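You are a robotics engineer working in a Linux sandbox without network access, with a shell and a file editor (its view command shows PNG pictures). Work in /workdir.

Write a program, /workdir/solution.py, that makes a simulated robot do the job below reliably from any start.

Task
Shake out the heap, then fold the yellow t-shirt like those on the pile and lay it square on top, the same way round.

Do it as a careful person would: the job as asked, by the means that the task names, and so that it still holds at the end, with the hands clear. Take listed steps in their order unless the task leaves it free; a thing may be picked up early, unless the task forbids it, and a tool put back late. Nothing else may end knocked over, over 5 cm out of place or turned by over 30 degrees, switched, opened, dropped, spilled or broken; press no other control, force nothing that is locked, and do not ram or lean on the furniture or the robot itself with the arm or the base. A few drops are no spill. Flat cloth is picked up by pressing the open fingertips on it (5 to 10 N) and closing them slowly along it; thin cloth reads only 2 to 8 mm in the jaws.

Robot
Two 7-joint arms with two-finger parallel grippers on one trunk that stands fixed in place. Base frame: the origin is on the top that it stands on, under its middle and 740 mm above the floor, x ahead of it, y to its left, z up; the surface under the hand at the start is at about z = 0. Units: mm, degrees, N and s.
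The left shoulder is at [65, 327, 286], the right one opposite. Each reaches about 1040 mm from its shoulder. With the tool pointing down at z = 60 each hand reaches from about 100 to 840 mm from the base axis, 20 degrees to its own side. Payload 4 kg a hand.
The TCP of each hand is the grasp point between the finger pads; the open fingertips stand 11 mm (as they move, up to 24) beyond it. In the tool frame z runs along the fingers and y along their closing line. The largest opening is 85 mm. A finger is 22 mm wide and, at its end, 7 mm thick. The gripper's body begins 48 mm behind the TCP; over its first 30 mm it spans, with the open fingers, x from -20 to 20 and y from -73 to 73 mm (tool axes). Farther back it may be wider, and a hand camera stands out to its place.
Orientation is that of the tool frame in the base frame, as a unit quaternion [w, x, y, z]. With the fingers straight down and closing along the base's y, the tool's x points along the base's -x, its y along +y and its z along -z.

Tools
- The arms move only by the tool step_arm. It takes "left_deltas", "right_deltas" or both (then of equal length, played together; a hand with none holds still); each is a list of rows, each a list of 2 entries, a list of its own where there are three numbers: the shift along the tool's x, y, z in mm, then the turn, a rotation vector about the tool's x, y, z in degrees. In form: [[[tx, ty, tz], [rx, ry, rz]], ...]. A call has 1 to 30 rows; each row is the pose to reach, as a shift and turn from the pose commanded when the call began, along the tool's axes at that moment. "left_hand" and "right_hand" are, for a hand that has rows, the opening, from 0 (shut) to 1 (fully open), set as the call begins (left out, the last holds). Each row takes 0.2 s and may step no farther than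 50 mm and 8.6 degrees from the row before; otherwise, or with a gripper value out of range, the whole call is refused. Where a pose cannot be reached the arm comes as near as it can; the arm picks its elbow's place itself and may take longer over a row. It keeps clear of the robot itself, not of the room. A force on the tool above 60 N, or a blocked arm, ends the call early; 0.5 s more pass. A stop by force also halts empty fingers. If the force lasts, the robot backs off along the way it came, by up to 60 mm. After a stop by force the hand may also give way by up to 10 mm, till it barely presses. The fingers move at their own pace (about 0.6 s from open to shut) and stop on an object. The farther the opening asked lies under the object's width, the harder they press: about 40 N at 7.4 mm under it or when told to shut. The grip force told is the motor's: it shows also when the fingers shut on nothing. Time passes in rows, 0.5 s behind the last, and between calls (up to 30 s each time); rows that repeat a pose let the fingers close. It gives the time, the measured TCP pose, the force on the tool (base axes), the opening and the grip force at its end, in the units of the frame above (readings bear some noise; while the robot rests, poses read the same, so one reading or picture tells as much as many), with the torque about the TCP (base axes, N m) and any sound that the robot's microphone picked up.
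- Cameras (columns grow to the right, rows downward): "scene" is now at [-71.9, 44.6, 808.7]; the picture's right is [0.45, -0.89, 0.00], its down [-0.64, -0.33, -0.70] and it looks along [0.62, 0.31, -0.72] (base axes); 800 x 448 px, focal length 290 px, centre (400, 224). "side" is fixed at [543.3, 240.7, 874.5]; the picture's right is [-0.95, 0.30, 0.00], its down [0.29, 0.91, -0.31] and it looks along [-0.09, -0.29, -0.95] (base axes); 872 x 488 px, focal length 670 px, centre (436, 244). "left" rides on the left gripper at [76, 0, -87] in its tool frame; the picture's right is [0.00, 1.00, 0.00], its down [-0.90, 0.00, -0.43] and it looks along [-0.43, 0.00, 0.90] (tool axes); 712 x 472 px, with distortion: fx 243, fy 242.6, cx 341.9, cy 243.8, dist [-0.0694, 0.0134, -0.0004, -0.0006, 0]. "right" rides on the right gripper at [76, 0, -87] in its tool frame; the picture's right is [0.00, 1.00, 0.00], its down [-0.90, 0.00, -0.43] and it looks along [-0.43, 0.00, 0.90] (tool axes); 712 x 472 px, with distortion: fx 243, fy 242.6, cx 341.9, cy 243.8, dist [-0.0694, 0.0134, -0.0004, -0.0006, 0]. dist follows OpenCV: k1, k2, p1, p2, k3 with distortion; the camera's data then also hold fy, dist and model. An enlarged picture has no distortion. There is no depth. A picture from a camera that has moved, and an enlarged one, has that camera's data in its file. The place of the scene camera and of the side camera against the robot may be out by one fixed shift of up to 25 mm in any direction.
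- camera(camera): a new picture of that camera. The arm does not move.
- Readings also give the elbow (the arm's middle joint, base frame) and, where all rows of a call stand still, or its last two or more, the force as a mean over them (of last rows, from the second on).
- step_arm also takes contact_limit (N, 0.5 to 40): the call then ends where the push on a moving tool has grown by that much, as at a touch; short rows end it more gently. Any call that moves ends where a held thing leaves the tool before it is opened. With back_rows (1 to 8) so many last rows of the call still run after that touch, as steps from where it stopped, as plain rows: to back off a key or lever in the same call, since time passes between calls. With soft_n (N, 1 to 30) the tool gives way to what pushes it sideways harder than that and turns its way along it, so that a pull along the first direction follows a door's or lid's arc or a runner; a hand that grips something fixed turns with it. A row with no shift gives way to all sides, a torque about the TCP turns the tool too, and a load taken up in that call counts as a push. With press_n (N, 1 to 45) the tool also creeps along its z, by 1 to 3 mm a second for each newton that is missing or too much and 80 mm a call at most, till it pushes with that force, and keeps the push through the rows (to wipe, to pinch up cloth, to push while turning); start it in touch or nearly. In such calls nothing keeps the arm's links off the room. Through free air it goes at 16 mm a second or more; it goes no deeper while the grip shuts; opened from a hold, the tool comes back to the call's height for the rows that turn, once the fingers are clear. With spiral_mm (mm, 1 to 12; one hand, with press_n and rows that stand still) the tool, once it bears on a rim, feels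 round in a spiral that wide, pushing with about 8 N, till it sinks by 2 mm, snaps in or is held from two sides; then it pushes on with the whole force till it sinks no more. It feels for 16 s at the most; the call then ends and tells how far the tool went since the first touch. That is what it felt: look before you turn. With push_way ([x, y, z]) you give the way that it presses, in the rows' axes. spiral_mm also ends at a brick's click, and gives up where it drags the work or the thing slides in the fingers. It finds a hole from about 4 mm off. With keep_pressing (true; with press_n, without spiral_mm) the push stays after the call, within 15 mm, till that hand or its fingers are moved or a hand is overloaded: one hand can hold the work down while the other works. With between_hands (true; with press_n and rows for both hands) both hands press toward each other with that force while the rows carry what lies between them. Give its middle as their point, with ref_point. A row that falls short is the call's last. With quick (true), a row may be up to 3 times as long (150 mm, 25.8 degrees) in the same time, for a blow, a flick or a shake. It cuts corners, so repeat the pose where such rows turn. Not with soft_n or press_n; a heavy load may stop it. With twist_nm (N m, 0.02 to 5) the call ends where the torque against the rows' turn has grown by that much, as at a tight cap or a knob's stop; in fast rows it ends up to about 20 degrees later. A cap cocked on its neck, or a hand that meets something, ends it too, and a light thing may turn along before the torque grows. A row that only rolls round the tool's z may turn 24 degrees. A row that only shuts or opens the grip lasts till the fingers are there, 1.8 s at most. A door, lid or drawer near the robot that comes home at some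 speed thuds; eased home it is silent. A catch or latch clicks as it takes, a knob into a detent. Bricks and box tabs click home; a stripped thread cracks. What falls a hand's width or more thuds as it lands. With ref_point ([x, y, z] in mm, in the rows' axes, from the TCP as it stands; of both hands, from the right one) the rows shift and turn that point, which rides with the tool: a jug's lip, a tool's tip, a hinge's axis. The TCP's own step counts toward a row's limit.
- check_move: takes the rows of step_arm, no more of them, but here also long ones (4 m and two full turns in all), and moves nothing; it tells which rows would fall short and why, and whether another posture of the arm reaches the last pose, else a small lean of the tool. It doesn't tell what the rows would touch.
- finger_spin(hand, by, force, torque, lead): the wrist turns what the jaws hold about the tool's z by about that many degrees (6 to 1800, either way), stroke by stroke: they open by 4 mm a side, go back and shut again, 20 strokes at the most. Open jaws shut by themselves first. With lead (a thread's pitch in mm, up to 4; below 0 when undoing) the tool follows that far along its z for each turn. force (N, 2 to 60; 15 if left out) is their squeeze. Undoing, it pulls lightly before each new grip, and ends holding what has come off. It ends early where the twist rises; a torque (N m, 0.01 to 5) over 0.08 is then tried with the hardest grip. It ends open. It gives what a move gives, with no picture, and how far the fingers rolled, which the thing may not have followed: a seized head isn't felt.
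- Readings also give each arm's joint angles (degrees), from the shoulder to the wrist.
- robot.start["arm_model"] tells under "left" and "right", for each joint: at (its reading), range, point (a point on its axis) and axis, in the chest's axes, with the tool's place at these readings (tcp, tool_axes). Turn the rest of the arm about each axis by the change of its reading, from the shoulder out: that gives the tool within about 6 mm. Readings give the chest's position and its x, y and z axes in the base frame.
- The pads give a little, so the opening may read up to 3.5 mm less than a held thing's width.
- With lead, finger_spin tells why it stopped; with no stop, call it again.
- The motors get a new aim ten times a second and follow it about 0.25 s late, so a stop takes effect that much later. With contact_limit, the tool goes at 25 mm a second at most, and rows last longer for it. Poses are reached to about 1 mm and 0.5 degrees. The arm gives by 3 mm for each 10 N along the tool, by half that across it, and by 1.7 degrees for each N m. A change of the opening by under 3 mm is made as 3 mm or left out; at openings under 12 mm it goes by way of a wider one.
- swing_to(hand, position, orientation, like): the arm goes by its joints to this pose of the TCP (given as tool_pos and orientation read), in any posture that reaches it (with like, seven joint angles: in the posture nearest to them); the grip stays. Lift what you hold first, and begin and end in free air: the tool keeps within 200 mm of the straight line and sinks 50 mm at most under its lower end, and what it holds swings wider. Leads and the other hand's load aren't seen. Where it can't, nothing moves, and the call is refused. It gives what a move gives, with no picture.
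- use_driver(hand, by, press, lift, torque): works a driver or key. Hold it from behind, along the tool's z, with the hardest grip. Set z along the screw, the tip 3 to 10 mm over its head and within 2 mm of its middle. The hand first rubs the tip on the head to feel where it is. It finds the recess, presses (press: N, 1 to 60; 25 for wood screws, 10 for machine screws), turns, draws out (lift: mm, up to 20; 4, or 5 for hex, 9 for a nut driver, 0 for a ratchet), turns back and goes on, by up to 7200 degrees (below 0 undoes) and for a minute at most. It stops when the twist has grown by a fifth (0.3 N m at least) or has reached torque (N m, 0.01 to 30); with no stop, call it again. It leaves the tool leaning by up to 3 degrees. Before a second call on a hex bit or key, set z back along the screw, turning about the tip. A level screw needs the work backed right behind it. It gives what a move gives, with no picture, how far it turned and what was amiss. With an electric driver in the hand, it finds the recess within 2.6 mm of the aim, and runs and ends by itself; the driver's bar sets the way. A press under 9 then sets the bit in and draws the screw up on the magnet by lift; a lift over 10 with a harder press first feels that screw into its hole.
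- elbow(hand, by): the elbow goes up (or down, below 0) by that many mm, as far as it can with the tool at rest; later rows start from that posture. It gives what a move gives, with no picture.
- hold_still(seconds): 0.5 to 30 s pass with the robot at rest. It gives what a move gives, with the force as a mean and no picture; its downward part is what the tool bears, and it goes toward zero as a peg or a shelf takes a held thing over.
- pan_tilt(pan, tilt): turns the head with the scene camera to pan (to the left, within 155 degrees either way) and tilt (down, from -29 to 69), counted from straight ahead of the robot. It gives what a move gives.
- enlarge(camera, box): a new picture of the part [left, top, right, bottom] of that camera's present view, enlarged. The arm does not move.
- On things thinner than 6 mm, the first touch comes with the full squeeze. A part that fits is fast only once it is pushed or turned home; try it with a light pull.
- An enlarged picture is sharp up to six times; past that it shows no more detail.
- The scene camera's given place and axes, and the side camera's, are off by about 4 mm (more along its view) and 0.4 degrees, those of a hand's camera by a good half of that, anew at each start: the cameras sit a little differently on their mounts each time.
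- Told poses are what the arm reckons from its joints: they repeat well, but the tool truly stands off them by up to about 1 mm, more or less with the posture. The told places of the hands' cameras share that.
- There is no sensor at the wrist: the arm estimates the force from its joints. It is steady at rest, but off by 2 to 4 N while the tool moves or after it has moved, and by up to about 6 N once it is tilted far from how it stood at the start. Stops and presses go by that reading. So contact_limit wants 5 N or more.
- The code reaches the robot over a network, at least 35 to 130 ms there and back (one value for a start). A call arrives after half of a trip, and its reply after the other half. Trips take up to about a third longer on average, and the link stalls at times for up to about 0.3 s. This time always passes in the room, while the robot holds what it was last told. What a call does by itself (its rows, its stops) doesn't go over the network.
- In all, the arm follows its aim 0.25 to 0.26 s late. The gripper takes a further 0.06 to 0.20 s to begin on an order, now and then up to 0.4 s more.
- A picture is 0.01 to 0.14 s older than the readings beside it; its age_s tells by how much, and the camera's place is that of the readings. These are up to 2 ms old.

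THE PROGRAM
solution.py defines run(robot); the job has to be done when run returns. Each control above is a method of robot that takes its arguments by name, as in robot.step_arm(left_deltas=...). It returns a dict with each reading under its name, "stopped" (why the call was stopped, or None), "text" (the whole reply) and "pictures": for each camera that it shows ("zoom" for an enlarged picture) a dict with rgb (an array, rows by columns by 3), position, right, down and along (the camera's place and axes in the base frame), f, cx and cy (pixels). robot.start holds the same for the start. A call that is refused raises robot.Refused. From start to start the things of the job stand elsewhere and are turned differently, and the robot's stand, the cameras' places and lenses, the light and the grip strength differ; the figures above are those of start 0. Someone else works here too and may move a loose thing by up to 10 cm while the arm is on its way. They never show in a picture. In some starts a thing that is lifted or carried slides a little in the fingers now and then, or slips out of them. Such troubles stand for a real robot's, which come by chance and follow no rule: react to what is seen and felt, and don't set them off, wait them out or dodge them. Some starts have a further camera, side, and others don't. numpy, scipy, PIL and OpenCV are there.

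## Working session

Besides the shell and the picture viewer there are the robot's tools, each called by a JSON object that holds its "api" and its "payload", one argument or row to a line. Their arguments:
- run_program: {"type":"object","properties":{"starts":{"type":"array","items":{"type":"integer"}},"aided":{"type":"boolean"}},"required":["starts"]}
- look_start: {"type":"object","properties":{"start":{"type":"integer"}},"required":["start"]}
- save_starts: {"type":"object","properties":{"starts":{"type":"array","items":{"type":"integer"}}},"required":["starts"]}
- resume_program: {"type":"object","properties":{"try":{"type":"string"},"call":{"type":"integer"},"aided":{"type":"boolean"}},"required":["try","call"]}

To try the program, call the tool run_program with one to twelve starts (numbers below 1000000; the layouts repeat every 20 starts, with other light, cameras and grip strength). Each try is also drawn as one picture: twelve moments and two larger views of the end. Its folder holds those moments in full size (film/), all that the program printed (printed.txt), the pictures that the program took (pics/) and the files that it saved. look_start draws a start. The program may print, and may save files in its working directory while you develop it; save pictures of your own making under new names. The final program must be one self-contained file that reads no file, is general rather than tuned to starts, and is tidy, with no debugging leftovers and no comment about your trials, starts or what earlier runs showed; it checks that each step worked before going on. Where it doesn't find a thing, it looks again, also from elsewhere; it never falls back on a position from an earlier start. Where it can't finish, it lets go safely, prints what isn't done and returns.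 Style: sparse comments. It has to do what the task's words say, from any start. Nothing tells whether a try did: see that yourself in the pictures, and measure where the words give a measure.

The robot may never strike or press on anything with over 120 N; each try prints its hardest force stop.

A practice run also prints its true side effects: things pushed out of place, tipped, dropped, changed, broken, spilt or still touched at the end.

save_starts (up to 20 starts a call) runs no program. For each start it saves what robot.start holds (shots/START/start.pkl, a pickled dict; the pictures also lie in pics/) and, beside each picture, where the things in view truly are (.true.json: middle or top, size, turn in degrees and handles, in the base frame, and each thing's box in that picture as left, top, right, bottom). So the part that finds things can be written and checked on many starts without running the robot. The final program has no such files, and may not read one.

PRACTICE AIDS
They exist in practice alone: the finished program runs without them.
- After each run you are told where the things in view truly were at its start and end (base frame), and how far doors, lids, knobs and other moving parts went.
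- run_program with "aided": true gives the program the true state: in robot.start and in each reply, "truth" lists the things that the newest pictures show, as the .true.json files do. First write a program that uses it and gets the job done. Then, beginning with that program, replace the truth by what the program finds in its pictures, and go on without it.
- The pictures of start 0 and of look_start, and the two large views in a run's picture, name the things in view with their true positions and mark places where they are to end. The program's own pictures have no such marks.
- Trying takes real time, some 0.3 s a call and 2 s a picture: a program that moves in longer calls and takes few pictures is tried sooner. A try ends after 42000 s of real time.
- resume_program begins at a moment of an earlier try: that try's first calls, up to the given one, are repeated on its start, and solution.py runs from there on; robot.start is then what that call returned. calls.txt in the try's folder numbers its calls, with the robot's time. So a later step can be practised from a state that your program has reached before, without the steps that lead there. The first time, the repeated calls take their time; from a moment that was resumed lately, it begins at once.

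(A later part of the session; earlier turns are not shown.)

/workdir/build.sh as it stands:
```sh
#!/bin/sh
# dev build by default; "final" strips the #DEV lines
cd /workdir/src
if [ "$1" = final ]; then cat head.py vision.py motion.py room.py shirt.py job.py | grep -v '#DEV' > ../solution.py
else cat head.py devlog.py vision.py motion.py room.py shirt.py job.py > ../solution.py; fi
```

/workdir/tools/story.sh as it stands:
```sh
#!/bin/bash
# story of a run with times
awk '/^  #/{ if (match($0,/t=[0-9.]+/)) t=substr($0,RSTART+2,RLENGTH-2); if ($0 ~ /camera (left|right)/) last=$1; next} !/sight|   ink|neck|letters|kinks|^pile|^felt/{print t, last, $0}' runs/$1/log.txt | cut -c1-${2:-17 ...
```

```bash
cd /workdir && for i in 5 18; do echo == $i; awk '/^  #/{ if (match($0,/t=[0-9.]+/)) t=substr($0,RSTART+2,RLENGTH-2); if (t>235 && t<312) print; next} t>235 && t<312 {print}' /tmp/m$i/log.txt | cut -c1-230; done; cat src/motion.py
```

```text
== 5
  #1 t=3 work/survey swing_to L[390. 330. 444.] F[0. 0. 0.] w85.0 q[-0.  3.  0. 79. -0. 99.  0.]  
  #20 t=25.3 shake_out/take_tail 13 L[432. 503. 354.] F[0. 0. 0.] w85.0 q[-20.  13.   7.  83.  -2.  84.   2.] R[ 190. -440.  414.] F[0. 0. 0.] w4.0 q[-15. -21.  14. 102.   5.  98.  -1.]  
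  #21 t=28.6 shake_out/take_tail 14 R[450.  10. 134.] F[0. 0. 0.] w4.0 q[ 24.  41. -29.  86.  22.  59. -88.]  
  #22 t=29.3 take_tail/drop 1 R[450.  10. 134.] F[0. 0. 0.] w85.0 q[ 24.  41. -29.  86.  22.  59. -88.]  
  #23 t=31.7 shake_out/take_tail 7 L[432. 503. 354.] F[0. 0. 0.] w85.0 q[-20.  13.   7.  83.  -2.  84.   2.] R[ 282. -219.  303.] F[0. 0. 0.] w85.0 q[-21. -20. -31. 121. -15.  65.  23.]  NOTE ['right fast 25']
  #24 camera right
   sight 1 [ 332. -193.]
  #161 t=235.8 shake_out/take_tail 12 L[432. 503. 354.] F[0. 0. 0.] w85.0 q[-12.  13.  17.  83.  -4.  84.   4.] R[499. 158. 608.] F[0. 0. 0.] w4.0 q[45. 27. -8. 29.  6. 82. 15.]  
  #162 t=239.3 shake_out/take_tail 15 R[ 290. -301.  234.] F[0. 0. 0.] w4.0 q[ 13.  -5.   6. 126.   1.  59.  57.]  
  #163 t=241.2 shake_out/take_tail 7 L[384.  27. 303.] F[0. 0. 0.] w85.0 q[ 29.  12. -17.  96.   4.  61.  -4.] R[ 290. -301.  234.] F[0. 0. 0.] w4.0 q[ 13.  -5.   6. 126.   1.  59.  57.]  
  #164 camera left
   sight 8 [425. -11.]
  #165 t=243.1 take_tail/pinch 7 L[413. -22. 164.] F[0. 0. 0.] w46.0 q[ 27.  37. -29.  88.  19.  61.  54.]  
  #166 t=244.7 settle/raise_elbow elbow L[414. -22. 165.] F[0. 0. 0.] w46.0 q[42. 33. -4. 88.  2. 58. 68.]  
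  #167 t=246.0 take_tail/pinch 4 L[413. -22.  30.] F[0. 0. 0.] w46.0 q[43. 45. -3. 95.  4. 39. 67.]  
  #168 t=246.9 take_tail/pinch 2 L[413. -22.  30.] F[0. 0. 0.] w46.0 q[43. 45. -3. 95.  4. 39. 67.]  
  #169 t=247.8 take_tail/pinch 2 L[413. -22.  30.] F[0. 0. 0.] w46.0 q[43. 45. -3. 95.  4. 39. 67.]  
  #170 t=248.7 take_tail/pinch 2 L[413. -22.  30.] F[0. 0. 0.] w46.0 q[43. 45. -3. 95.  4. 39. 67.]  
  #171 t=249.6 take_tail/pinch 2 L[413. -22.  30.] F[0. 0. 0.] w46.0 q[43. 45. -3. 95.  4. 39. 67.]  
      mock grip left [135. 418.] 1 face 1.0
  #172 t=250.7 take_tail/pinch 3 L[413. -22.  30.] F[0. 0. 0.] w4.0 q[43. 45. -3. 95.  4. 39. 67.]  
  #173 t=251.4 take_tail/pinch 1 L[413. -22.  36.] F[0. 0. 0.] w4.0 q[43. 45. -3. 95.  3. 40. 67.]  
  #174 t=252.1 shake_out/drop 1 R[ 290. -301.  234.] F[0. 0. 0.] w85.0 q[ 13.  -5.   6. 126.   1.  59.  57.]  
plan tail left right 15.7 [ 450. -310.] 95
  #175 t=255.4 shake_out/take_tail 14 L[ 440. -294.  605.] F[0. 0. 0.] w4.0 q[59. 31.  0. 29. -0. 70. 27.] R[ 432. -503.  354.] F[0. 0. 0.] w85.0 q[-5. 14. 26. 83. -6. 85.  7.]  
  #176 t=258.9 shake_out/take_tail 15 L[405. 208. 234.] F[0. 0. 0.] w4.0 q[ 24.  12.   6. 107.  -1.  61.  67.]  
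  #177 t=260.6 shake_out/take_tail 6 L[405. 208. 234.] F[0. 0. 0.] w4.0 q[ 24.  12.   6. 107.  -1.  61.  67.] R[ 384. -139.  303.] F[0. 0. 0.] w85.0 q[ 28.   2.  -3. 107.   0.  59.   0.]  
  #178 camera right
   sight 9 [ 433. -111.]
  #179 t=262.3 take_tail/pinch 6 R[430. -51. 164.] F[0. 0. 0.] w46.0 q[ 28.  30. -13.  95.   8.  56.  51.]  
  #180 t=263.6 take_tail/pinch 4 R[430. -51.  30.] F[0. 0. 0.] w46.0 q[ 30.  43. -10. 102.  12.  36.  48.]  
  #181 t=264.5 take_tail/pinch 2 R[430. -51.  30.] F[0. 0. 0.] w46.0 q[ 30.  43. -10. 102.  12.  36.  48.]  
  #182 t=265.4 take_tail/pinch 2 R[430. -51.  30.] F[0. 0. 0.] w46.0 q[ 30.  43. -10. 102.  12.  36.  48.]  
  #183 t=266.3 take_tail/pinch 2 R[430. -51.  30.] F[0. 0. 0.] w46.0 q[ 30.  43. -10. 102.  12.  36.  48.]  
  #184 t=267.2 take_tail/pinch 2 R[430. -51.  30.] F[0. 0. 0.] w46.0 q[ 30.  43. -10. 102.  12.  36.  48.]  
      mock grip right [-161.   20.] 1 face 1.0
  #185 t=268.3 take_tail/pinch 3 R[430. -51.  30.] F[0. 0. 0.] w4.0 q[ 30.  43. -10. 102.  12.  36.  48.]  
  #186 t=269.0 take_tail/pinch 1 R[430. -51.  36.] F[0. 0. 0.] w4.0 q[ 30.  42. -10. 102.  11.  36.  48.]  
plan ends right 14.1 [330. -40.] -10 1.0
  #187 t=272.1 spread/carry 13 L[569.  52. 439.] F[0. 0. 0.] w4.0 q[ 28.  36.   3.  31.  -5. 105.  73.] R[ 526. -208.  439.] F[0. 0. 0.] w4.0 q[  8.  24. -10.  51.   1. 103.  63.]  
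  #188 t=277.3 spread/stretch 7 L[589. 166. 439.] F[0. 0. 0.] w4.0 q[ 18.  34.   4.  36.  -3. 106.  85.] R[ 505. -323.  439.] F[0. 0. 0.] w4.0 q[ -4.  19.  -8.  59.   2. 102.  77.] STOP touch 
  #189 t=280.6 spread/shake 14 L[586. 151. 439.] F[0. 0. 0.] w4.0 q[ 20.  33.   4.  36.  -3. 105.  83.] R[ 508. -308.  439.] F[0. 0. 0.] w4.0 q[ -2.  20.  -8.  58.   3. 102.  74.]  
  #190 t=281.9 spread/stretch 3 L[590. 172. 439.] F[0. 0. 0.] w4.0 q[ 18.  33.   5.  36.  -3. 106.  85.] R[ 504. -328.  439.] F[0. 0. 0.] w4.0 q[ -4.  19.  -8.  59.   2. 102.  77.] STOP touch 
span 473
  #191 t=283.4 spread_by_ends/spread 5 L[774. 123. 401.] F[0. 0. 0.] w4.0 q[17. 45.  5. 28. -4. 79. 86.] R[ 698. -346.  404.] F[0. 0. 0.] w4.0 q[-3. 42. -6. 28.  4. 99. 80.]  
  #192 t=286.9 spread_by_ends/spread 15 L[370. 187.  79.] F[0. 0. 0.] w4.0 q[ 26.  26.   3. 124.  -2.  29.  79.] R[ 291. -267.   79.] F[0. 0. 0.] w4.0 q[  8.  20.  -9. 138.   7.  25.  57.]  
  #193 t=287.6 spread/release 1 L[370. 187.  79.] F[0. 0. 0.] w36.0 q[ 26.  26.   3. 124.  -2.  29.  79.]  
  #194 t=288.7 spread/release 3 L[329. 195. 172.] F[0. 0. 0.] w36.0 q[ 29.  10.   4. 124.  -1.  46.  76.]  
  #195 t=290.8 look/view 8 L[392.  71. 424.] F[0. 0. 0.] w85.0 q[41.  6.  4. 80. -1. 82.  1.]  
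  #196 camera left
  #197 t=292.1 look/view 4 L[534. -41. 423.] F[0. 0. 0.] w85.0 q[40. 34.  5. 39. -3. 95.  2.]  
  #198 camera left
   sight 10 [488. -68.]
   ink 0
   neck 0.0
shirt fit 0.96 [147. 418.] [-159.   43.] up False [-159.   43.]right
   pairs
plan tail right right 0.4 [ 230. -340.] 50
  #199 t=298.3 shake_out/take_tail 16 L[432. 503. 354.] F[0. 0. 0.] w85.0 q[-2. 14. 31. 83. -7. 85.  8.] R[ 284. -426.  644.] F[0. 0. 0.] w4.0 q[-74. -16. -15.  58. -24. 115.  98.]  NOTE ['right fast 28', 'right short row 13 by 79
LOST a hand did not get there
  #200 t=299.0 work/recover 1 L[432. 503. 354.] F[0. 0. 0.] w85.0 q[-2. 14. 31. 83. -7. 85.  8.] R[ 282. -425.  643.] F[0. 0. 0.] w4.0 q[-73. -20. -11.  63. -27. 111. 101.]  
  #201 t=299.7 work/recover 1 L[432. 503. 354.] F[0. 0. 0.] w85.0 q[-2. 14. 31. 83. -7. 85.  8.]  
  #202 t=301.3 settle/raise_elbow elbow L[432. 503. 355.] F[0. 0. 0.] w85.0 q[-21.  13.   6.  82.  -1.  84.   2.]  
plan tail right right 1.0 [ 280. -360.] 70
  #203 t=302.6 shake_out/take_tail 4 L[432. 503. 354.] F[0. 0. 0.] w85.0 q[-21.  13.   6.  83.  -1.  84.   2.] R[ 269. -358.  611.] F[0. 0. 0.] w4.0 q[-67. -25. -12.  70. -27. 113. 110.]  
  #204 t=306.4 shake_out/take_tail 16 R[457. 129. 234.] F[0. 0. 0.] w4.0 q[-110.  -57. -108.   52.  -54.   98.   49.]  
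  #205 t=307.1 take_tail/drop 1 R[457. 129. 234.] F[0. 0. 0.] w85.0 q[-110.  -57. -108.   52.  -54.   98.   49.]  
  #206 t=309.1 shake_out/take_tail 7 L[432. 503. 354.] F[0. 0. 0.] w85.0 q[-21.  13.   6.  83.  -1.  84.   2.] R[ 299. -199.  304.] F[0. 0. 0.] w85.0 q[-63. -33. -50. 118. -34.  77.  51.]  NOTE ['row 4 close: arms 346 mast -2']
  #207 camera right
   sight 11 [ 348. -172.]
== 18
  #1 t=3 work/survey swing_to L[390. 330. 444.] F[0. 0. 0.] w85.0 q[-0.  3.  0. 79. -0. 99.  0.]  
  #20 t=25.1 shake_out/take_tail 13 L[432. 503. 354.] F[0. 0. 0.] w85.0 q[-18.  13.   9.  83.  -2.  84.   2.] R[ 230. -280.  414.] F[0. 0. 0.] w4.0 q[  8. -19.  -4. 101.  -1.  97. -23.]  
  #21 t=28.4 shake_out/take_tail 14 R[320. 232. 134.] F[0. 0. 0.] w4.0 q[ 53.  54. -29.  59.  24.  72. -89.]  
  #22 t=29.1 take_tail/drop 1 R[320. 232. 134.] F[0. 0. 0.] w85.0 q[ 53.  54. -29.  59.  24.  72. -89.]  
  #23 t=31.5 shake_out/take_tail 8 L[432. 503. 354.] F[0. 0. 0.] w85.0 q[-18.  13.   9.  83.  -2.  84.   2.] R[248. -46. 304.] F[0. 0. 0.] w85.0 q[-12.  -4. -63. 110.  -5.  60.   7.]  NOTE ['right fast 28']
  #24 camera right
   sight 1 [279.   1.]
  #163 t=235.1 shake_out/take_tail 15 R[ 154. -109.  234.] F[0. 0. 0.] w4.0 q[ 59.  -4.  -7. 125.  -1.  59. -31.]  
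  #164 t=236.8 shake_out/take_tail 6 L[370. 108. 303.] F[0. 0. 0.] w85.0 q[ 15.   3. -21. 105.   2.  60.  -1.] R[ 154. -109.  234.] F[0. 0. 0.] w4.0 q[ 59.  -4.  -7. 125.  -1.  59. -31.]  
  #165 camera left
   sight 8 [416.  75.]
  #166 t=238.7 take_tail/pinch 7 L[402.  71. 164.] F[0. 0. 0.] w46.0 q[ 30.  26. -10. 102.   5.  52. -77.]  
  #167 t=240.0 take_tail/pinch 4 L[402.  72.  30.] F[0. 0. 0.] w46.0 q[ 32.  40.  -7. 110.   8.  31. -80.]  
  #168 t=240.9 take_tail/pinch 2 L[402.  72.  30.] F[0. 0. 0.] w46.0 q[ 32.  40.  -7. 110.   8.  31. -80.]  
  #169 t=241.8 take_tail/pinch 2 L[402.  72.  30.] F[0. 0. 0.] w46.0 q[ 32.  40.  -7. 110.   8.  31. -80.]  
  #170 t=242.7 take_tail/pinch 2 L[402.  72.  30.] F[0. 0. 0.] w46.0 q[ 32.  40.  -7. 110.   8.  31. -80.]  
  #171 t=243.6 take_tail/pinch 2 L[402.  72.  30.] F[0. 0. 0.] w46.0 q[ 32.  40.  -7. 110.   8.  31. -80.]  
      mock grip left [252. 360.] 1 face 1.0
  #172 t=244.7 take_tail/pinch 3 L[402.  72.  30.] F[0. 0. 0.] w4.0 q[ 32.  40.  -7. 110.   8.  31. -80.]  
  #173 t=245.4 take_tail/pinch 1 L[402.  71.  36.] F[0. 0. 0.] w4.0 q[ 32.  39.  -7. 109.   8.  32. -80.]  
  #174 t=246.1 shake_out/drop 1 R[ 154. -109.  234.] F[0. 0. 0.] w85.0 q[ 59.  -4.  -7. 125.  -1.  59. -31.]  
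plan tail left right 0.1 [240. -70.] 45
  #175 t=249.6 shake_out/take_tail 15 L[236. -62. 612.] F[0. 0. 0.] w4.0 q[  54.    9.  -17.   43.    5.  105. -113.] R[ 432. -503.  354.] F[0. 0. 0.] w85.0 q[ 13.  17.  53.  84. -14.  86.  15.]  
  #176 t=253.1 shake_out/take_tail 15 L[608. 298. 235.] F[0. 0. 0.] w4.0 q[  3.  36.   0.  70.  -0.  75. -48.]  
  #177 t=255.2 shake_out/take_tail 8 L[608. 298. 235.] F[0. 0. 0.] w4.0 q[  3.  36.   0.  70.  -0.  75. -48.] R[346.  27. 304.] F[0. 0. 0.] w85.0 q[65. 13. 18. 94. -5. 62.  5.]  
  #178 camera right
   sight 9 [381.  71.]
  #179 t=256.3 take_tail/pinch 3 R[390.  83. 164.] F[0. 0. 0.] w46.0 q[ 61.  37.  18.  82. -12.  62.   3.]  
  #180 t=257.6 take_tail/pinch 4 R[390.  83.  30.] F[0. 0. 0.] w46.0 q[ 60.  48.  15.  89. -16.  45.   6.]  
  #181 t=258.5 take_tail/pinch 2 R[390.  83.  30.] F[0. 0. 0.] w46.0 q[ 60.  48.  15.  89. -16.  45.   6.]  
  #182 t=259.4 take_tail/pinch 2 R[390.  83.  30.] F[0. 0. 0.] w46.0 q[ 60.  48.  15.  89. -16.  45.   6.]  
  #183 t=260.3 take_tail/pinch 2 R[390.  83.  30.] F[0. 0. 0.] w46.0 q[ 60.  48.  15.  89. -16.  45.   6.]  
  #184 t=261.2 take_tail/pinch 2 R[390.  83.  30.] F[0. 0. 0.] w46.0 q[ 60.  48.  15.  89. -16.  45.   6.]  
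      mock grip right [-161.   20.] 1 face 1.0
  #185 t=262.3 take_tail/pinch 3 R[390.  83.  30.] F[0. 0. 0.] w4.0 q[ 60.  48.  15.  89. -16.  45.   6.]  
  #186 t=263.0 take_tail/pinch 1 R[390.  83.  36.] F[0. 0. 0.] w4.0 q[ 60.  48.  15.  89. -15.  45.   6.]  
plan ends right 6.9 [260.  70.] 0 1.0
  #187 t=265.9 spread/carry 12 L[482. 213. 439.] F[0. 0. 0.] w4.0 q[  20.   18.    8.   61.   -3.  101. -103.] R[482. -74. 439.] F[0. 0. 0.] w4.0 q[ 37.  27.  12.  47.  -6. 106.  63.]  
  #188 t=271.6 spread/stretch 7 L[481. 343. 439.] F[0. 0. 0.] w4.0 q[  6.  15.  12.  64.  -3. 101. -85.] R[ 481. -203.  439.] F[0. 0. 0.] w4.0 q[ 26.  18.  15.  60.  -5. 102.  78.] STOP touch 
  #189 t=274.9 spread/shake 14 L[481. 322. 439.] F[0. 0. 0.] w4.0 q[ 10.  15.  13.  64.  -3. 101. -88.] R[ 481. -182.  439.] F[0. 0. 0.] w4.0 q[ 29.  19.  16.  59.  -6. 102.  76.]  
  #190 t=276.3 spread/stretch 2 L[481. 343. 439.] F[0. 0. 0.] w4.0 q[  7.  15.  13.  64.  -4. 101. -85.] R[ 481. -203.  439.] F[0. 0. 0.] w4.0 q[ 27.  18.  17.  61.  -5. 102.  78.] STOP touch 
span 503
  #191 t=277.6 spread_by_ends/spread 4 L[677. 322. 404.] F[0. 0. 0.] w4.0 q[  4.  41.  13.  28. -10. 103. -88.] R[ 676. -183.  404.] F[0. 0. 0.] w4.0 q[ 18.  41.  17.  30. -13.  99.  81.]  
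  #192 t=281.1 spread_by_ends/spread 15 L[265. 314.  34.] F[0. 0. 0.] w4.0 q[ 10.  31.   8. 139. -10.  23. -83.] R[ 261. -173.   34.] F[0. 0. 0.] w4.0 q[ 44.  30.   8. 139. -16.  15.  69.]  
  #193 t=281.8 spread/release 1 L[265. 314.  34.] F[0. 0. 0.] w36.0 q[ 10.  31.   8. 139. -10.  23. -83.]  
  #194 t=283.1 spread/release 4 L[224. 314. 126.] F[0. 0. 0.] w36.0 q[ 18.  11.  14. 139.  -3.  44. -91.]  
  #195 t=285.6 look/view 10 L[303. 193. 423.] F[0. 0. 0.] w85.0 q[ 48. -14.  13.  98.   4.  84.  -6.]  
  #196 camera left
  #197 t=286.7 look/view 3 L[459. 105. 424.] F[0. 0. 0.] w85.0 q[45. 11. 21. 74. -5. 83.  4.]  
  #198 camera left
   sight 10 [420.  70.]
   ink 0
   neck 0.0
shirt fit 0.98 [195. 394.] [-135.   19.] up False [245. 361.]e [-135.   19.]right
   pairs
plan tail right right 0.3 [ 180. -210.] 60
  #199 t=291.8 shake_out/take_tail 15 L[432. 503. 354.] F[0. 0. 0.] w85.0 q[  9.  16.  47.  84. -12.  86.  12.] R[ 338. -306.  594.] F[0. 0. 0.] w4.0 q[-34.  -7.  -3.  67. -35. 114.  68.]  NOTE ['right fast 22', 'right short row 1
LOST a hand did not get there
  #200 t=292.5 work/recover 1 L[432. 503. 354.] F[0. 0. 0.] w85.0 q[  9.  16.  47.  84. -12.  86.  12.] R[ 333. -306.  592.] F[0. 0. 0.] w4.0 q[-38. -16.   3.  81. -42. 104.  78.]  
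  #201 t=293.2 work/recover 1 L[432. 503. 354.] F[0. 0. 0.] w85.0 q[  9.  16.  47.  84. -12.  86.  12.]  
  #202 t=294.9 settle/raise_elbow elbow L[432. 503. 354.] F[0. 0. 0.] w85.0 q[-10.  13.  20.  83.  -5.  84.   5.]  
plan tail right right 0.2 [ 190. -220.] 65
  #203 t=302.9 shake_out/take_tail 10 L[432. 503. 354.] F[0. 0. 0.] w85.0 q[-10.  13.  20.  83.  -5.  84.   5.] R[ 249. -231.  572.] F[0. 0. 0.] w4.0 q[-173.   16. -173.   73.  -17.  114.   62.]  NOTE ['right fast 44', 'right shor
LOST a hand did not get there
  #204 t=303.6 work/recover 1 L[432. 503. 354.] F[0. 0. 0.] w85.0 q[-10.  13.  20.  83.  -5.  84.   5.] R[ 249. -231.  572.] F[0. 0. 0.] w4.0 q[-173.   16. -173.   73.  -17.  114.   62.]  
  #205 t=304.3 work/recover 1 L[432. 503. 354.] F[0. 0. 0.] w85.0 q[-10.  13.  20.  83.  -5.  84.   5.]  
  #206 t=306.6 work/recover 9 R[ 432. -503.  354.] F[0. 0. 0.] w4.0 q[-173.  -18. -130.   81.  -14.   87.   17.]  
  #207 t=309.6 recover/settle swing_to R[ 432. -503.  354.] F[0. 0. 0.] w4.0 q[-25.  13.   0.  82.  -0.  84.   0.]  
plan tail right right 0.3 [ 150. -130.] 40
# ---------------------------------------------------------------- arms

LEFT, RIGHT = HANDS = ('left', 'right')
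OTHER = {LEFT: RIGHT, RIGHT: LEFT}
TIP = 24.0  # the shut fingertips stand this far beyond the TCP
WRIST_PLAY = 158.0
# Balls round the camera, its counterpart and the jaws: their places from the fingertips in the tool's axes, and radii.
HAND = np.array([(76, 0, -111, 33), (60, 0, -165, 33), (-38, 0, -135, 22), (0, 52, -75, 22), (0, -52, -75, 22), (0, 0, -75, 30), (0, 0, -30, 22)])
MAST = np.array([(0, 0, 50), (40, 0, 100), (0, 0, 150)] + [(-.08 * z, 0, z) for z in range(200, 850, 50)])


def pose(xy, z, yaw, lean=(0, 0)):
    """Place of the shut fingertips, bearing of the camera's side, and the fingers' lean as a level vector in degrees."""
    return vec(xy[:2], z, yaw, lean)


def at_height(p, z):
    return pose(p, z, p[3], p[4:])


def pointing(lean):
    angle = norm(lean)[..., None]
    return np.concatenate([np.radians(lean) * np.sinc(angle / 180), -np.cos(np.radians(angle))], -1)


def leaning(fingers):
    return fingers[..., :2] / (norm(fingers[..., :2])[..., None] + 1e-9) * np.degrees(np.arccos(np.clip(-fingers[..., 2:], -1, 1)))


def orientation(p):
    return Rot.from_rotvec(vec(-across(p[4:]), 0), degrees=True) * Rot.from_euler('ZX', [p[3], 180], degrees=True)


def pose_of(tip, turn, near):
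    """The pose with this orientation whose yaw is nearest to the given one."""
    lean = leaning(turn.apply(UP))
    level = Rot.from_rotvec(vec(across(lean), 0), degrees=True) * turn
    return vec(tip, near + wrap(bearing(level.apply([1, 0, 0])) - near), lean)


class Arms:
    def __init__(self, robot):
        self.robot, self.now = robot, robot.start
        self.shoulder, self.links, self.pose = {}, {}, {}
        for hand in HANDS:
            model = robot.start['arm_model'][hand]
            joints = np.array(model['point']) + robot.start['chest position']
            self.shoulder[hand] = vec(joints[0][:2], joints[1][2])
            ends = np.vstack([joints[[1, 3, 5]], vec(model['tcp']) + robot.start['chest position']])
            self.links[hand] = norm(np.diff(ends, axis=0)) + [0, 0, TIP]
            self.pose[hand] = pose_of(self.tip(hand), self.turn(hand), 0)

    def turn(self, hand):
        return Rot.from_quat(np.roll(self.now[hand + '_orientation'], -1))

    def tip(self, hand):
        return vec(self.now[hand + '_tool_pos']) + self.turn(hand).apply(UP * TIP)

    def width(self, hand):
        return self.now[hand + '_grip_width']

    def force(self, hand):
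        return vec(self.now[hand + '_ft_force'])

    def swivel(self, hand):
        return abs(self.now[hand + '_joint angles'][2])

    def at(self, hand, xy=None, z=None, yaw=None):
        """The hand's present pose with these parts changed."""
        p = self.pose[hand]
        return pose(*[old if new is None else new for old, new in zip((p[:2], p[2], p[3]), (xy, z, yaw))], p[4:])

    def heading(self, hand, p):
        return bearing(vec(p)[:2] - self.shoulder[hand][:2])

    def plain(self, hand, xy, z):
        return pose(xy, z, self.heading(hand, xy))

    def bends(self, hand, p, lean):
        """Turn of the arm, then its shoulder, elbow and wrist angles, with the elbow uppermost."""
        upper, fore, tool = self.links[hand]
        fingers = pointing(lean)
        d = p[:3] - tool * fingers - self.shoulder[hand]
        r, z = norm(d[..., :2]), d[..., 2]
        elbow = np.arccos(np.clip((r * r + z * z - upper ** 2 - fore ** 2) / (2 * upper * fore), -1, 1))
        shoulder = np.arctan2(r, z) - np.arctan2(fore * np.sin(elbow), upper + fore * np.cos(elbow))
        outward = (d[..., :2] * fingers[..., :2]).sum(-1) / r
        wrist = np.arccos(np.clip(outward * np.sin(shoulder + elbow) + fingers[..., 2] * np.cos(shoulder + elbow), -1, 1))
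        return np.degrees([np.arctan2(d[..., 1], d[..., 0]), shoulder, elbow, wrist])

    def reaches(self, hand, p, lean):
        turn, _, elbow, wrist = self.bends(hand, p, lean)
        return (elbow > 28) & (elbow < 139) & (wrist < 106) & (np.abs(wrap(turn - self.heading(hand, p))) < 60)

    def reaching_lean(self, hand, p, along, limit):
        """The lean nearest to the pose's own, changed along one bearing, with which the arm gets there."""
        changes = np.arange(-limit, limit, .5)
        leans = p[4:] + changes[np.argsort(np.abs(changes)), None] * way(along)
        good = self.reaches(hand, p, leans)
        return leans[good.argmax()] if good.any() else None

    def reachable(self, hand, p):
        """The pose with its lean and yaw changed as far as the arm needs."""
        lean = self.reaching_lean(hand, p, self.heading(hand, p), 100)
        lean = p[4:] if lean is None else lean
        turn = self.bends(hand, p, lean)[0]
        return pose(p, p[2], np.clip(p[3], turn - WRIST_PLAY, turn + WRIST_PLAY), lean)

    def rolled(self, hand, p, line):
        """The pose turned about a level line through the fingertips, as far as the arm needs."""
        rolls = Rot.from_rotvec(np.outer(sorted(range(-72, 73), key=abs), vec(line, 0)), degrees=True)
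        good = self.reaches(hand, p, leaning(rolls.apply(pointing(p[4:]))))
        return pose_of(p[:3], rolls[int(good.argmax())] * orientation(p), p[3])

    def balls(self, hand, p):
        """Centres and radii of balls that cover the arm in this pose."""
        p = self.reachable(hand, p)
        (turn, slope, _, _), (upper, _, tool) = self.bends(hand, p, p[4:]), self.links[hand]
        shoulder, fingers = self.shoulder[hand], pointing(p[4:])
        joints = [shoulder * [1, 1, 0], shoulder, shoulder + upper * vec(way(turn) * way(slope)[1], way(slope)[0]),
                  p[:3] - tool * fingers, p[:3] - 120 * fingers]
        arm = np.vstack([np.linspace(a, b, 9)[1:] for a, b in zip(joints, joints[1:])])
        return np.vstack([arm, p[:3] + orientation(p).apply(HAND[:, :3])]), vec([50] * 24, [45] * 8, HAND[:, 3])

    def gap(self, poses):
        """The room between the two arms; a hand without a pose stays where it is."""
        (a, ra), (b, rb) = (self.balls(h, poses.get(h, self.pose[h])) for h in HANDS)
        return (norm(a[:, None] - b) - ra[:, None] - rb).min()

    def from_mast(self, hand, p):
        centres, radii = self.balls(hand, p)
        return (norm(centres[:, None] - MAST) - radii[:, None]).min() - 45

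    def least_gap(self, *ways):
        """The least room between the arms on the way from the first of these poses to the last."""
        at, least = {**self.pose, **ways[0]}, self.gap(ways[0])
        for goal in ways[1:]:
            n = int(max(np.abs(p - at[h]).max() for h, p in goal.items()) / 45) + 1
            for k in np.arange(1, n + 1) / n:
                least = min(least, self.gap({h: at[h] + (goal.get(h, at[h]) - at[h]) * k for h in HANDS}))
            at.update(goal)
        return least

    def swing(self, hand, p):
        aim = self.reachable(hand, p)
        turn, shoulder, elbow, wrist = self.bends(hand, aim, aim[4:])
        sign = 1 if hand == LEFT else -1
        like = vec(-sign * turn, shoulder, 0, elbow, 0, wrist, sign * (turn - aim[3]))
        self.now = self.robot.swing_to(hand=hand, position=(p[:3] - orientation(aim).apply(UP * TIP)).tolist(),
                                       orientation=np.roll(orientation(aim).as_quat(), 1).tolist(), like=like.tolist())
        self.pose[hand] = p

    def raise_elbow(self, hand, play=22):
        """Takes the elbow back to the top if it has wandered; the tool stays at rest."""
        if play < self.swivel(hand) < 85 and abs(self.now[hand + '_joint angles'][1]) > 12:
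            self.now = self.robot.elbow(hand=hand, by=150)

    def settle(self, hand, play):
        """Restores the usual posture, by a swing if need be; tells whether the arm has it."""
        self.raise_elbow(hand)
        try:
            if self.swivel(hand) > play:
                self.swing(hand, self.pose[hand])
        except self.robot.Refused:
            log('REFUSED')  #DEV
            return False
        return True

    def aimed(self, hand):
        """The TCP's commanded place and turn: a pressing tool stands back from its aim."""
        fingers = self.turn(hand).apply(UP)
        push = -self.force(hand) @ fingers
        return vec(self.now[hand + '_tool_pos']) + fingers * .3 * push * (push > 5), self.turn(hand)

    def rows(self, ways, step, twist):
        """Cuts a list of {hand: pose} into rows of TCP places and turns, short enough for the tool and for every joint."""
        def state(hand, p):
            p = self.reachable(hand, p)
            angles, turn = self.bends(hand, p, p[4:]), orientation(p)
            return p[:3] - turn.apply(UP * TIP), turn, vec(angles, angles[0] - p[3])

        def length(a, b):
            return max(norm(b[0] - a[0]) / step, np.degrees((a[1].inv() * b[1]).magnitude()) / twist, np.abs(b[2] - a[2]).max() / 10.5, 1e-6)

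        def between(a, b, k):
            return a[0] + k * (b[0] - a[0]), a[1] * Rot.from_rotvec(k * (a[1].inv() * b[1]).as_rotvec()), a[2] + k * (b[2] - a[2])

        at = {h: self.pose[h] for h in HANDS if any(h in w for w in ways)}
        rows = [{h: (*self.aimed(h), state(h, p)[2]) for h, p in at.items()}]
        for goal in ways:
            goal = {**at, **goal}
            n = int(max(np.abs(goal[h] - at[h]).max() for h in at) / 12) + 1
            fine = [rows[-1]] + [{h: state(h, at[h] + (goal[h] - at[h]) * k) for h in at} for k in np.arange(1, n + 1) / n]
            cost = np.cumsum([0] + [max(length(a[h], b[h]) for h in at) for a, b in zip(fine, fine[1:])])
            for c in np.linspace(0, cost[-1], int(np.ceil(cost[-1])) + 1)[1:]:
                i = min(np.searchsorted(cost, c), n)
                rows.append({h: between(fine[i - 1][h], fine[i][h], (c - cost[i - 1]) / (cost[i] - cost[i - 1])) for h in at})
            at = goal
        return rows[1:], at

    def deltas(self, rows):
        call = {}
        for hand in rows[0]:
            origin, turn = self.aimed(hand)
            call[hand + '_deltas'] = [[turn.inv().apply(r[hand][0] - origin).tolist(),
                                       (turn.inv() * r[hand][1]).as_rotvec(degrees=True).tolist()] for r in rows]
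        return call

    def move(self, *ways, step=46, grip=None, **options):
        """Runs through the poses, with the openings (mm) set first; tells whether the hands got to the last."""
        grip = grip or {}
        ways = [{**{h: self.pose[h] for h in grip}, **(ways[0] if ways else {})}, *ways[1:]]
        if step > 48:
            options['quick'] = True
        rows, goal = self.rows(ways, step, 16 if step > 48 else 8)
        for first in range(0, len(rows), 30):
            part = rows[first:first + 30]
            self.now = self.robot.step_arm(**self.deltas(part), **{h + '_hand': w / 85 for h, w in grip.items()}, **options)
            if self.now['stopped'] or any(norm(self.aimed(h)[0] - part[-1][h][0]) > 8 for h in goal):
                break
        arrived = all(norm(self.tip(h) - goal[h][:3]) < 14 for h in goal)
        for hand, p in goal.items():
            self.pose[hand] = p if arrived else pose_of(self.tip(hand), self.turn(hand), p[3])
        return arrived

    def viewpoint(self, hand, target, z=400, beside=None):
        """A pose from which the hand's camera looks down on the target, clear of the other hand's pose if that is given."""
        heading = self.heading(hand, target)
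        for tilt in sorted(np.arange(-30, 66, 2.0), key=lambda t: abs(t - 12)):
            c, s = way(tilt)
            back = 76 * c - 111 * s + (z + 76 * s + 111 * c) * np.tan(np.radians(tilt - 12))
            p = pose(target[:2] - way(heading) * back, z, heading, way(heading) * tilt)
            if (p[:2] - self.shoulder[hand][:2]) @ way(heading) > 230 and self.reaches(hand, p, p[4:]):
                if beside is None or self.gap({hand: p, OTHER[hand]: beside}) > 50:
                    return p
        return self.plain(hand, self.shoulder[hand][:2] + way(heading) * 300, z)

    def picture(self, camera):
        pic = self.robot.camera(camera=camera)['pictures'][camera]
        if camera in HANDS:
            pic['other arm'] = self.balls(OTHER[camera], self.pose[OTHER[camera]])
        return pic
```

```bash
cd /workdir && for r in runs/020* runs/021*; do r=${r#runs/}; echo -n "$r: "; tools/story.sh $r | grep -E "^[0-9.]+ \S* ?stack " | grep -v side | cut -c1-150 | tr '\n' ' '; echo; done
```

```text
020_start302: 312.1 #189 stack [-1. -0.] 0.7 [208. 234.] 68.0 mark [ -5. -38.] out 8 
020_start303: 249.3 #140 stack [-2. -1.] -0.8 [207. 228.] 66.0 mark [-14. -49.] out 9 
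020_start304: 365.8 #234 stack [ -7. -11.] 1.3 [211. 232.] 72.0 mark [  8. -53.] out 7 
020_start307: 242.0 #141 stack [-7.  7.] -3.5 [213. 244.] 54.0 mark [ -5. -40.] out 10 
020_start308: 241.2 #142 stack [-8. -3.] 1.8 [204. 234.] 64.0 mark [ 14. -46.] out 12 
020_start309: 236.9 #142 stack [-2. -2.] -1.0 [210. 248.] 60.0 mark [ -5. -44.] out 5 
020_start311: 242.2 #143 stack [-5. -7.] -1.1 [207. 241.] 60.0 mark [ -8. -50.] out 11 
020_start312: 303.7 #179 stack [-6.  0.] -1.3 [215. 242.] 64.0 mark [ -6. -50.] out 9 
020_start313: 262.7 #148 stack [-1.  4.] -0.4 [210. 236.] 68.0 mark [ -8. -54.] out 6 
020_start314: 238.2 #142 stack [ 2. -1.] 1.2 [215. 246.] 58.0 mark [-10. -38.] out 11 
020_start315: 248.8 #143 stack [-6.  4.] -0.3 [216. 245.] 60.0 mark [-12. -39.] out 15 
020_start319: 
021_start320: 300.0 #177 stack [-8.  1.] -0.3 [216. 238.] 62.0 mark [ -8. -48.] out 8 ridges 124.0 
021_start321: 238.8 #143 stack [-5.  2.] -0.5 [212. 236.] 60.0 mark [ -8. -49.] out 9 ridges 68.0 
021_start322: 
021_start325: 241.3 #143 stack [-8.  2.] -0.3 [215. 234.] 62.0 mark [  9. -52.] out 5 ridges 78.0 
021_start326: 
021_start330: 244.1 #143 stack [-1. -2.] -1.7 [209. 234.] 60.0 mark [ -5. -53.] out 7 ridges 50.0 
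021_start336: 238.6 #143 stack [-7. -8.] -0.2 [206. 226.] 62.0 mark [ -6. -46.] out 7 ridges 398.0 
021_start337: 
021_start338: 245.4 #147 stack [-4. -1.] -1.7 [213. 244.] 64.0 mark [ -3. -51.] out 8 ridges 112.0 
021_start339: 557.6 #329 stack [ 8. -3.] 4.4 [214. 238.] 58.0 mark [  5. -52.] out 5 ridges 150.0 
021_start342: 372.9 #228 stack [  9. -12.] -5.6 [210. 235.] 68.0 mark [ 21. -61.] out 18 ridges 162.0 
021_start359: 670.3 #392 stack [-1. -4.] -0.1 [204. 242.] 76.0 mark [-12. -42.] out 9 ridges 306.0 
```

```bash
cd /workdir && sed -n 1,60p tools/fitview.py; tools/story.sh 021_start322 | head -70
```

```text
"fitview.py run[:t,...] ...: fitted outlines over the top views"
import sys; sys.path[:0]=['/workdir','/workdir/tools']
from cases import *; import cv2; from sheet import sheet; from tops import top
S.log=lambda *a: print('  ',*a) if a[0].strip() in ('waist',) else None
ims=[];lab=[]; r=1.3; H=380
for a in sys.argv[1:]:
    run,_,ts=a.partition(':')
    for c in cases(run):
        if ts and not any(abs(c['t']-float(t))<4 for t in ts.split(',')): continue
        pics,room,sight,lay=load(c)
        sh=S.Shirt(sight,lay,c['span'],c['grips'] if c['kind']=='pair' else None)
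        im=top(pics,c['centre'],H,r,3); px=lambda xy:np.round(np.stack([(c['centre'][1]+H-xy[...,1])/r,(c['centre'][0]+H-xy[...,0])/r],-1)).astype(np.int32)
        for f,col in zip(sh.flaps,((0,0,255),(255,0,0))): cv2.polylines(im,[px(f.place(S.OUTLINE))],True,col,1)
        for h in sh.holds(c['held']): cv2.circle(im,tuple(map(int,px(h.place))),5,(0,120,0) if h.flat else (255,0,255),2)
        print(run,c['t'],round(sh.fit,2),sh.grips); w=sh.waist()
        for h in w or []: cv2.circle(im,tuple(map(int,px(h.place))),7,(255,255,255),2)
        ims.append(im); lab.append(f"{run[9:]} {c['t']} {sh.fit:.2f}")
cv2.imwrite('/tmp/s.png',sheet(ims,3,ims[0].shape[1],lab))
40.4 #15 plan tail left right 0.0 [640. 310.] -155
60.0 #27 plan tail right left 0.3 [580. 190.] -145
79.4 #40 plan tail left right 0.0 [230. -20.] 45
98.1 #53 plan ends right 0.7 [270. 150.] -5 1.0
113.1 #53 span 491
125.7 #73 shirt fit 0.8 [147. 418.] [-159.   67.] up False
125.7 #73    pairs
138.4 #73 plan tail right right 0.4 [560. 220.] -140
155.6 #90 plan tail right left 0.6 [460. 300.] -125
175.7 #102 plan tail left right 0.0 [230. -50.] 50
188.6 #115 LOST no end of the shirt lies within reach
199.5 #115 plan tail left right 0.1 [620. 330.] -145
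219.1 #128 plan tail right left 1.3 [580. 190.] -145
235.8 #141 plan tail left right 0.5 [ 420. -110.] 105
248.2 #154 LOST no end of the shirt lies within reach
254.2 #154 plan tail left right 0.1 [ 260. -110.] 60
275.6 #166 plan tail right left 0.7 [490. 280.] -130
296.9 #178 plan tail left right 0.2 [170.  90.] 30
307.7 #191    gap -3.850342899130908 {'left': array([620., 350., 210.,  30.,   0.,   0.]), 'right': array([319., 145., 280.,  61.,   6.,  11.])} {'right': array([238., 24
307.7 #191 LOST the arms would meet
314.3 #191 plan tail left right 0.5 [ 420. -110.] 105
335.1 #201 plan ends right 2.0 [250. 150.] -10 1.0
352.5 #201 span 515
368.0 #222 shirt fit 0.96 [153.  19.] [-237.  370.] up True [200. 387.] [245. 361.] [155.  21.]e [-237.  370.]right
368.0 #222    pairs 3.3[200. 387.][-237.  370.]1 6.2[245. 361.][-237.  370.]1
389.6 #222 span 460
400.6 #241 shirt fit 0.92 [200. 387.] [-237.  370.] up True [155.  21.] [155.  75.] [245. 361.]e
400.6 #241    waist [0.02, 0.02, 1.0, 0.0, 0.0, 1.0]
400.6 #241    pairs 29.1[245. 361.][155.  75.]1
400.6 #241    gap -21.33380149447504 {'left': array([386., 339., 400.,   2.,  12.,   0.]), 'right': array([402.,  42., 400.,  47.,   8.,   9.])} {'left': array([612., 480
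400.6 #241 LOST the arms would meet
423.9 #251 plan tail right right 1.4 [ 300. -290.] 90
443.4 #266 plan tail right left 0.5 [490. 280.] -130
461.7 #278 plan tail left right 1.0 [210.  20.] 40
481.0 #291 plan ends right 2.3 [250. 150.] -10 1.0
496.6 #291 span 500
508.7 #310 shirt fit 0.95 [159.  37.] [-237.  370.] up True [200. 387.] [245. 361.] [155.  21.]e [-237.  370.]right
508.7 #310    pairs 4.2[200. 387.][-237.  370.]1 4.7[245. 361.][-237.  370.]1
529.0 #310 span 455
542.8 #328 shirt fit 0.93 [200. 387.] [-237.  370.] up True [155.  21.] [155.  75.] [245. 361.]e
542.8 #328    waist [0.02, 0.02, 1.0, 0.0, 0.0, 1.0]
542.8 #328    pairs 30.9[245. 361.][155.  75.]1
542.8 #328    gap -32.10139915624686 {'left': array([386., 339., 400.,   2.,  12.,   0.]), 'right': array([402.,  42., 400.,  47.,   8.,   9.])} {'left': array([625., 475
542.8 #328 LOST the arms would meet
566.8 #338 plan tail right right 0.4 [ 140. -150.] 50
586.6 #353 plan tail right left 0.6 [580. 190.] -145
604.9 #366 plan tail left right 0.3 [ 270. -140.] 75
625.6 #380 plan ends right 3.0 [310. 150.] 5 1.0
639.2 #380 span 422
```

```bash
cd /workdir && python tools/fitview.py 021_start322:400.6,542.8 020_start319 2>&1 | cut -c1-200
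```

```text
021_start322 400.6 0.92 (array([200., 387.]), array([-237.,  370.]))
      waist [0.02, 0.02, 1.0, 0.0, 0.0, 1.0, 0.0, 0.0]
021_start322 542.8 0.92 (array([200., 387.]), array([-237.,  370.]))
      waist [0.02, 0.02, 1.0, 0.0, 0.0, 1.0, 0.0, 0.0]
020_start319 127.1 0.88 (array([159.,  37.]), array([-141.,  421.]))
020_start319 192.8 0.96 (array([243., 367.]), array([-159.,   19.]))
020_start319 226.7 0.94 (array([-200.,  387.]), array([-159.,   19.]))
      waist [0.0, 0.0, 0.68, 0.0, 0.0, 0.44, 0.0, 0.1]
020_start319 283.0 0.91 (array([195., 394.]), array([-135.,   19.]))
020_start319 314.4 0.93 (array([195., 394.]), array([-200.,  387.]))
      waist [0.01, 0.0, 0.0, 0.76, 0.0, 0.0, 0.0, 0.0]
020_start319 350.6 0.87 (array([159., 277.]), array([-159.,  211.]))
020_start319 454.3 0.86 (array([147., 418.]), array([-159.,   91.]))
```

View /tmp/s.png

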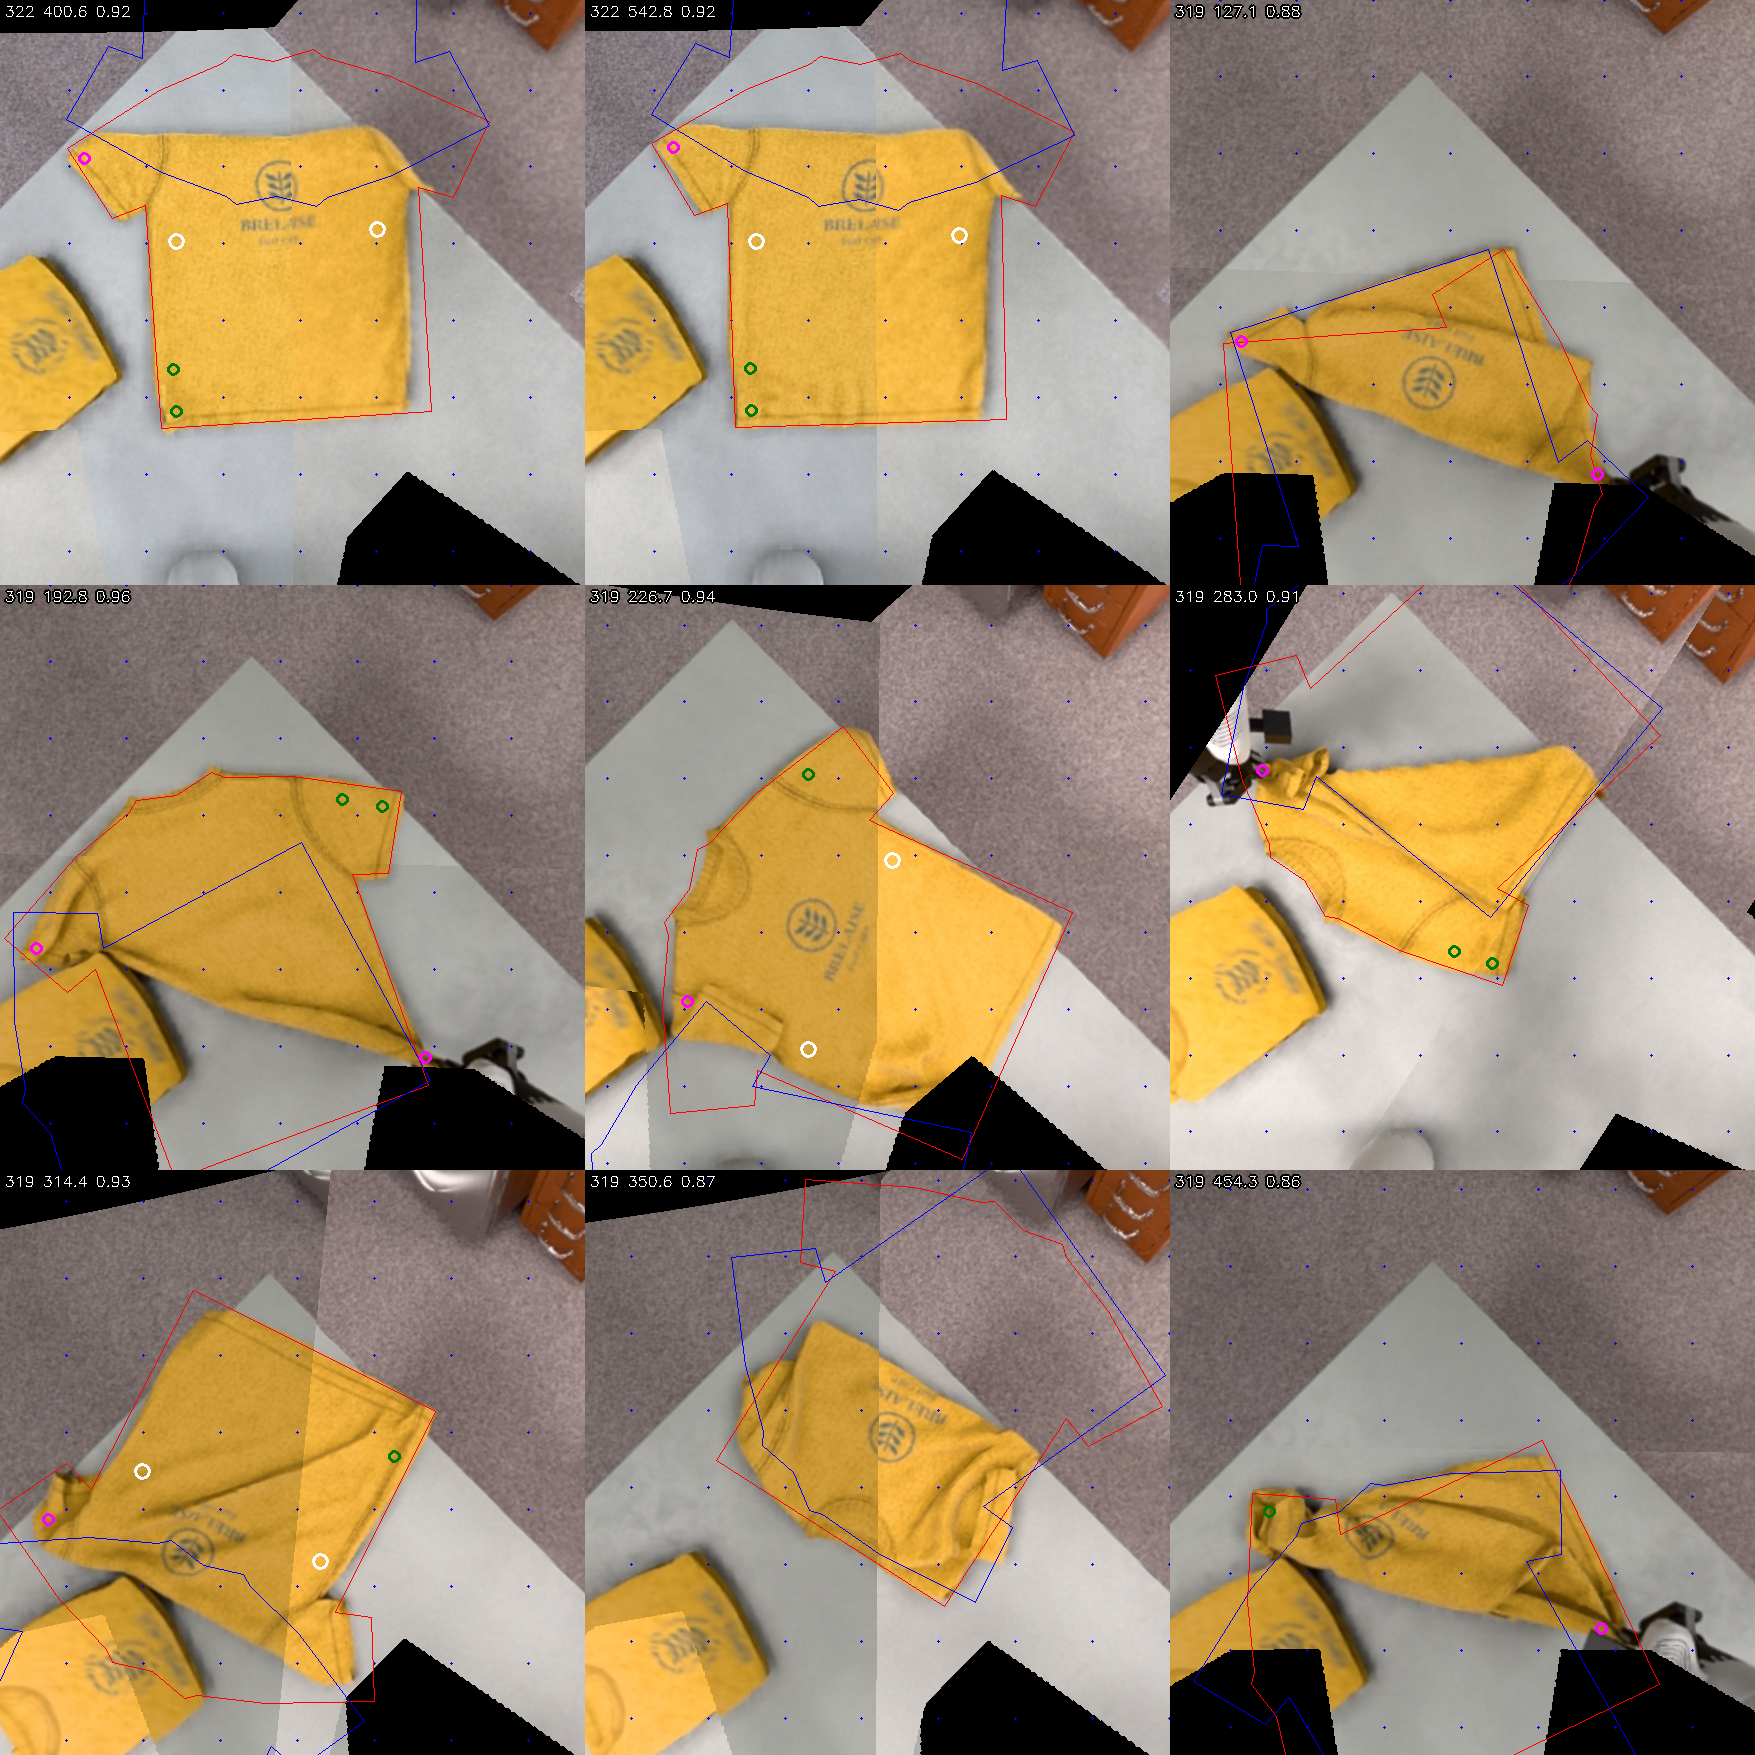

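```bash
cd /workdir && ./build.sh && cp -r src old/src_022
```

```text
(no output)
```

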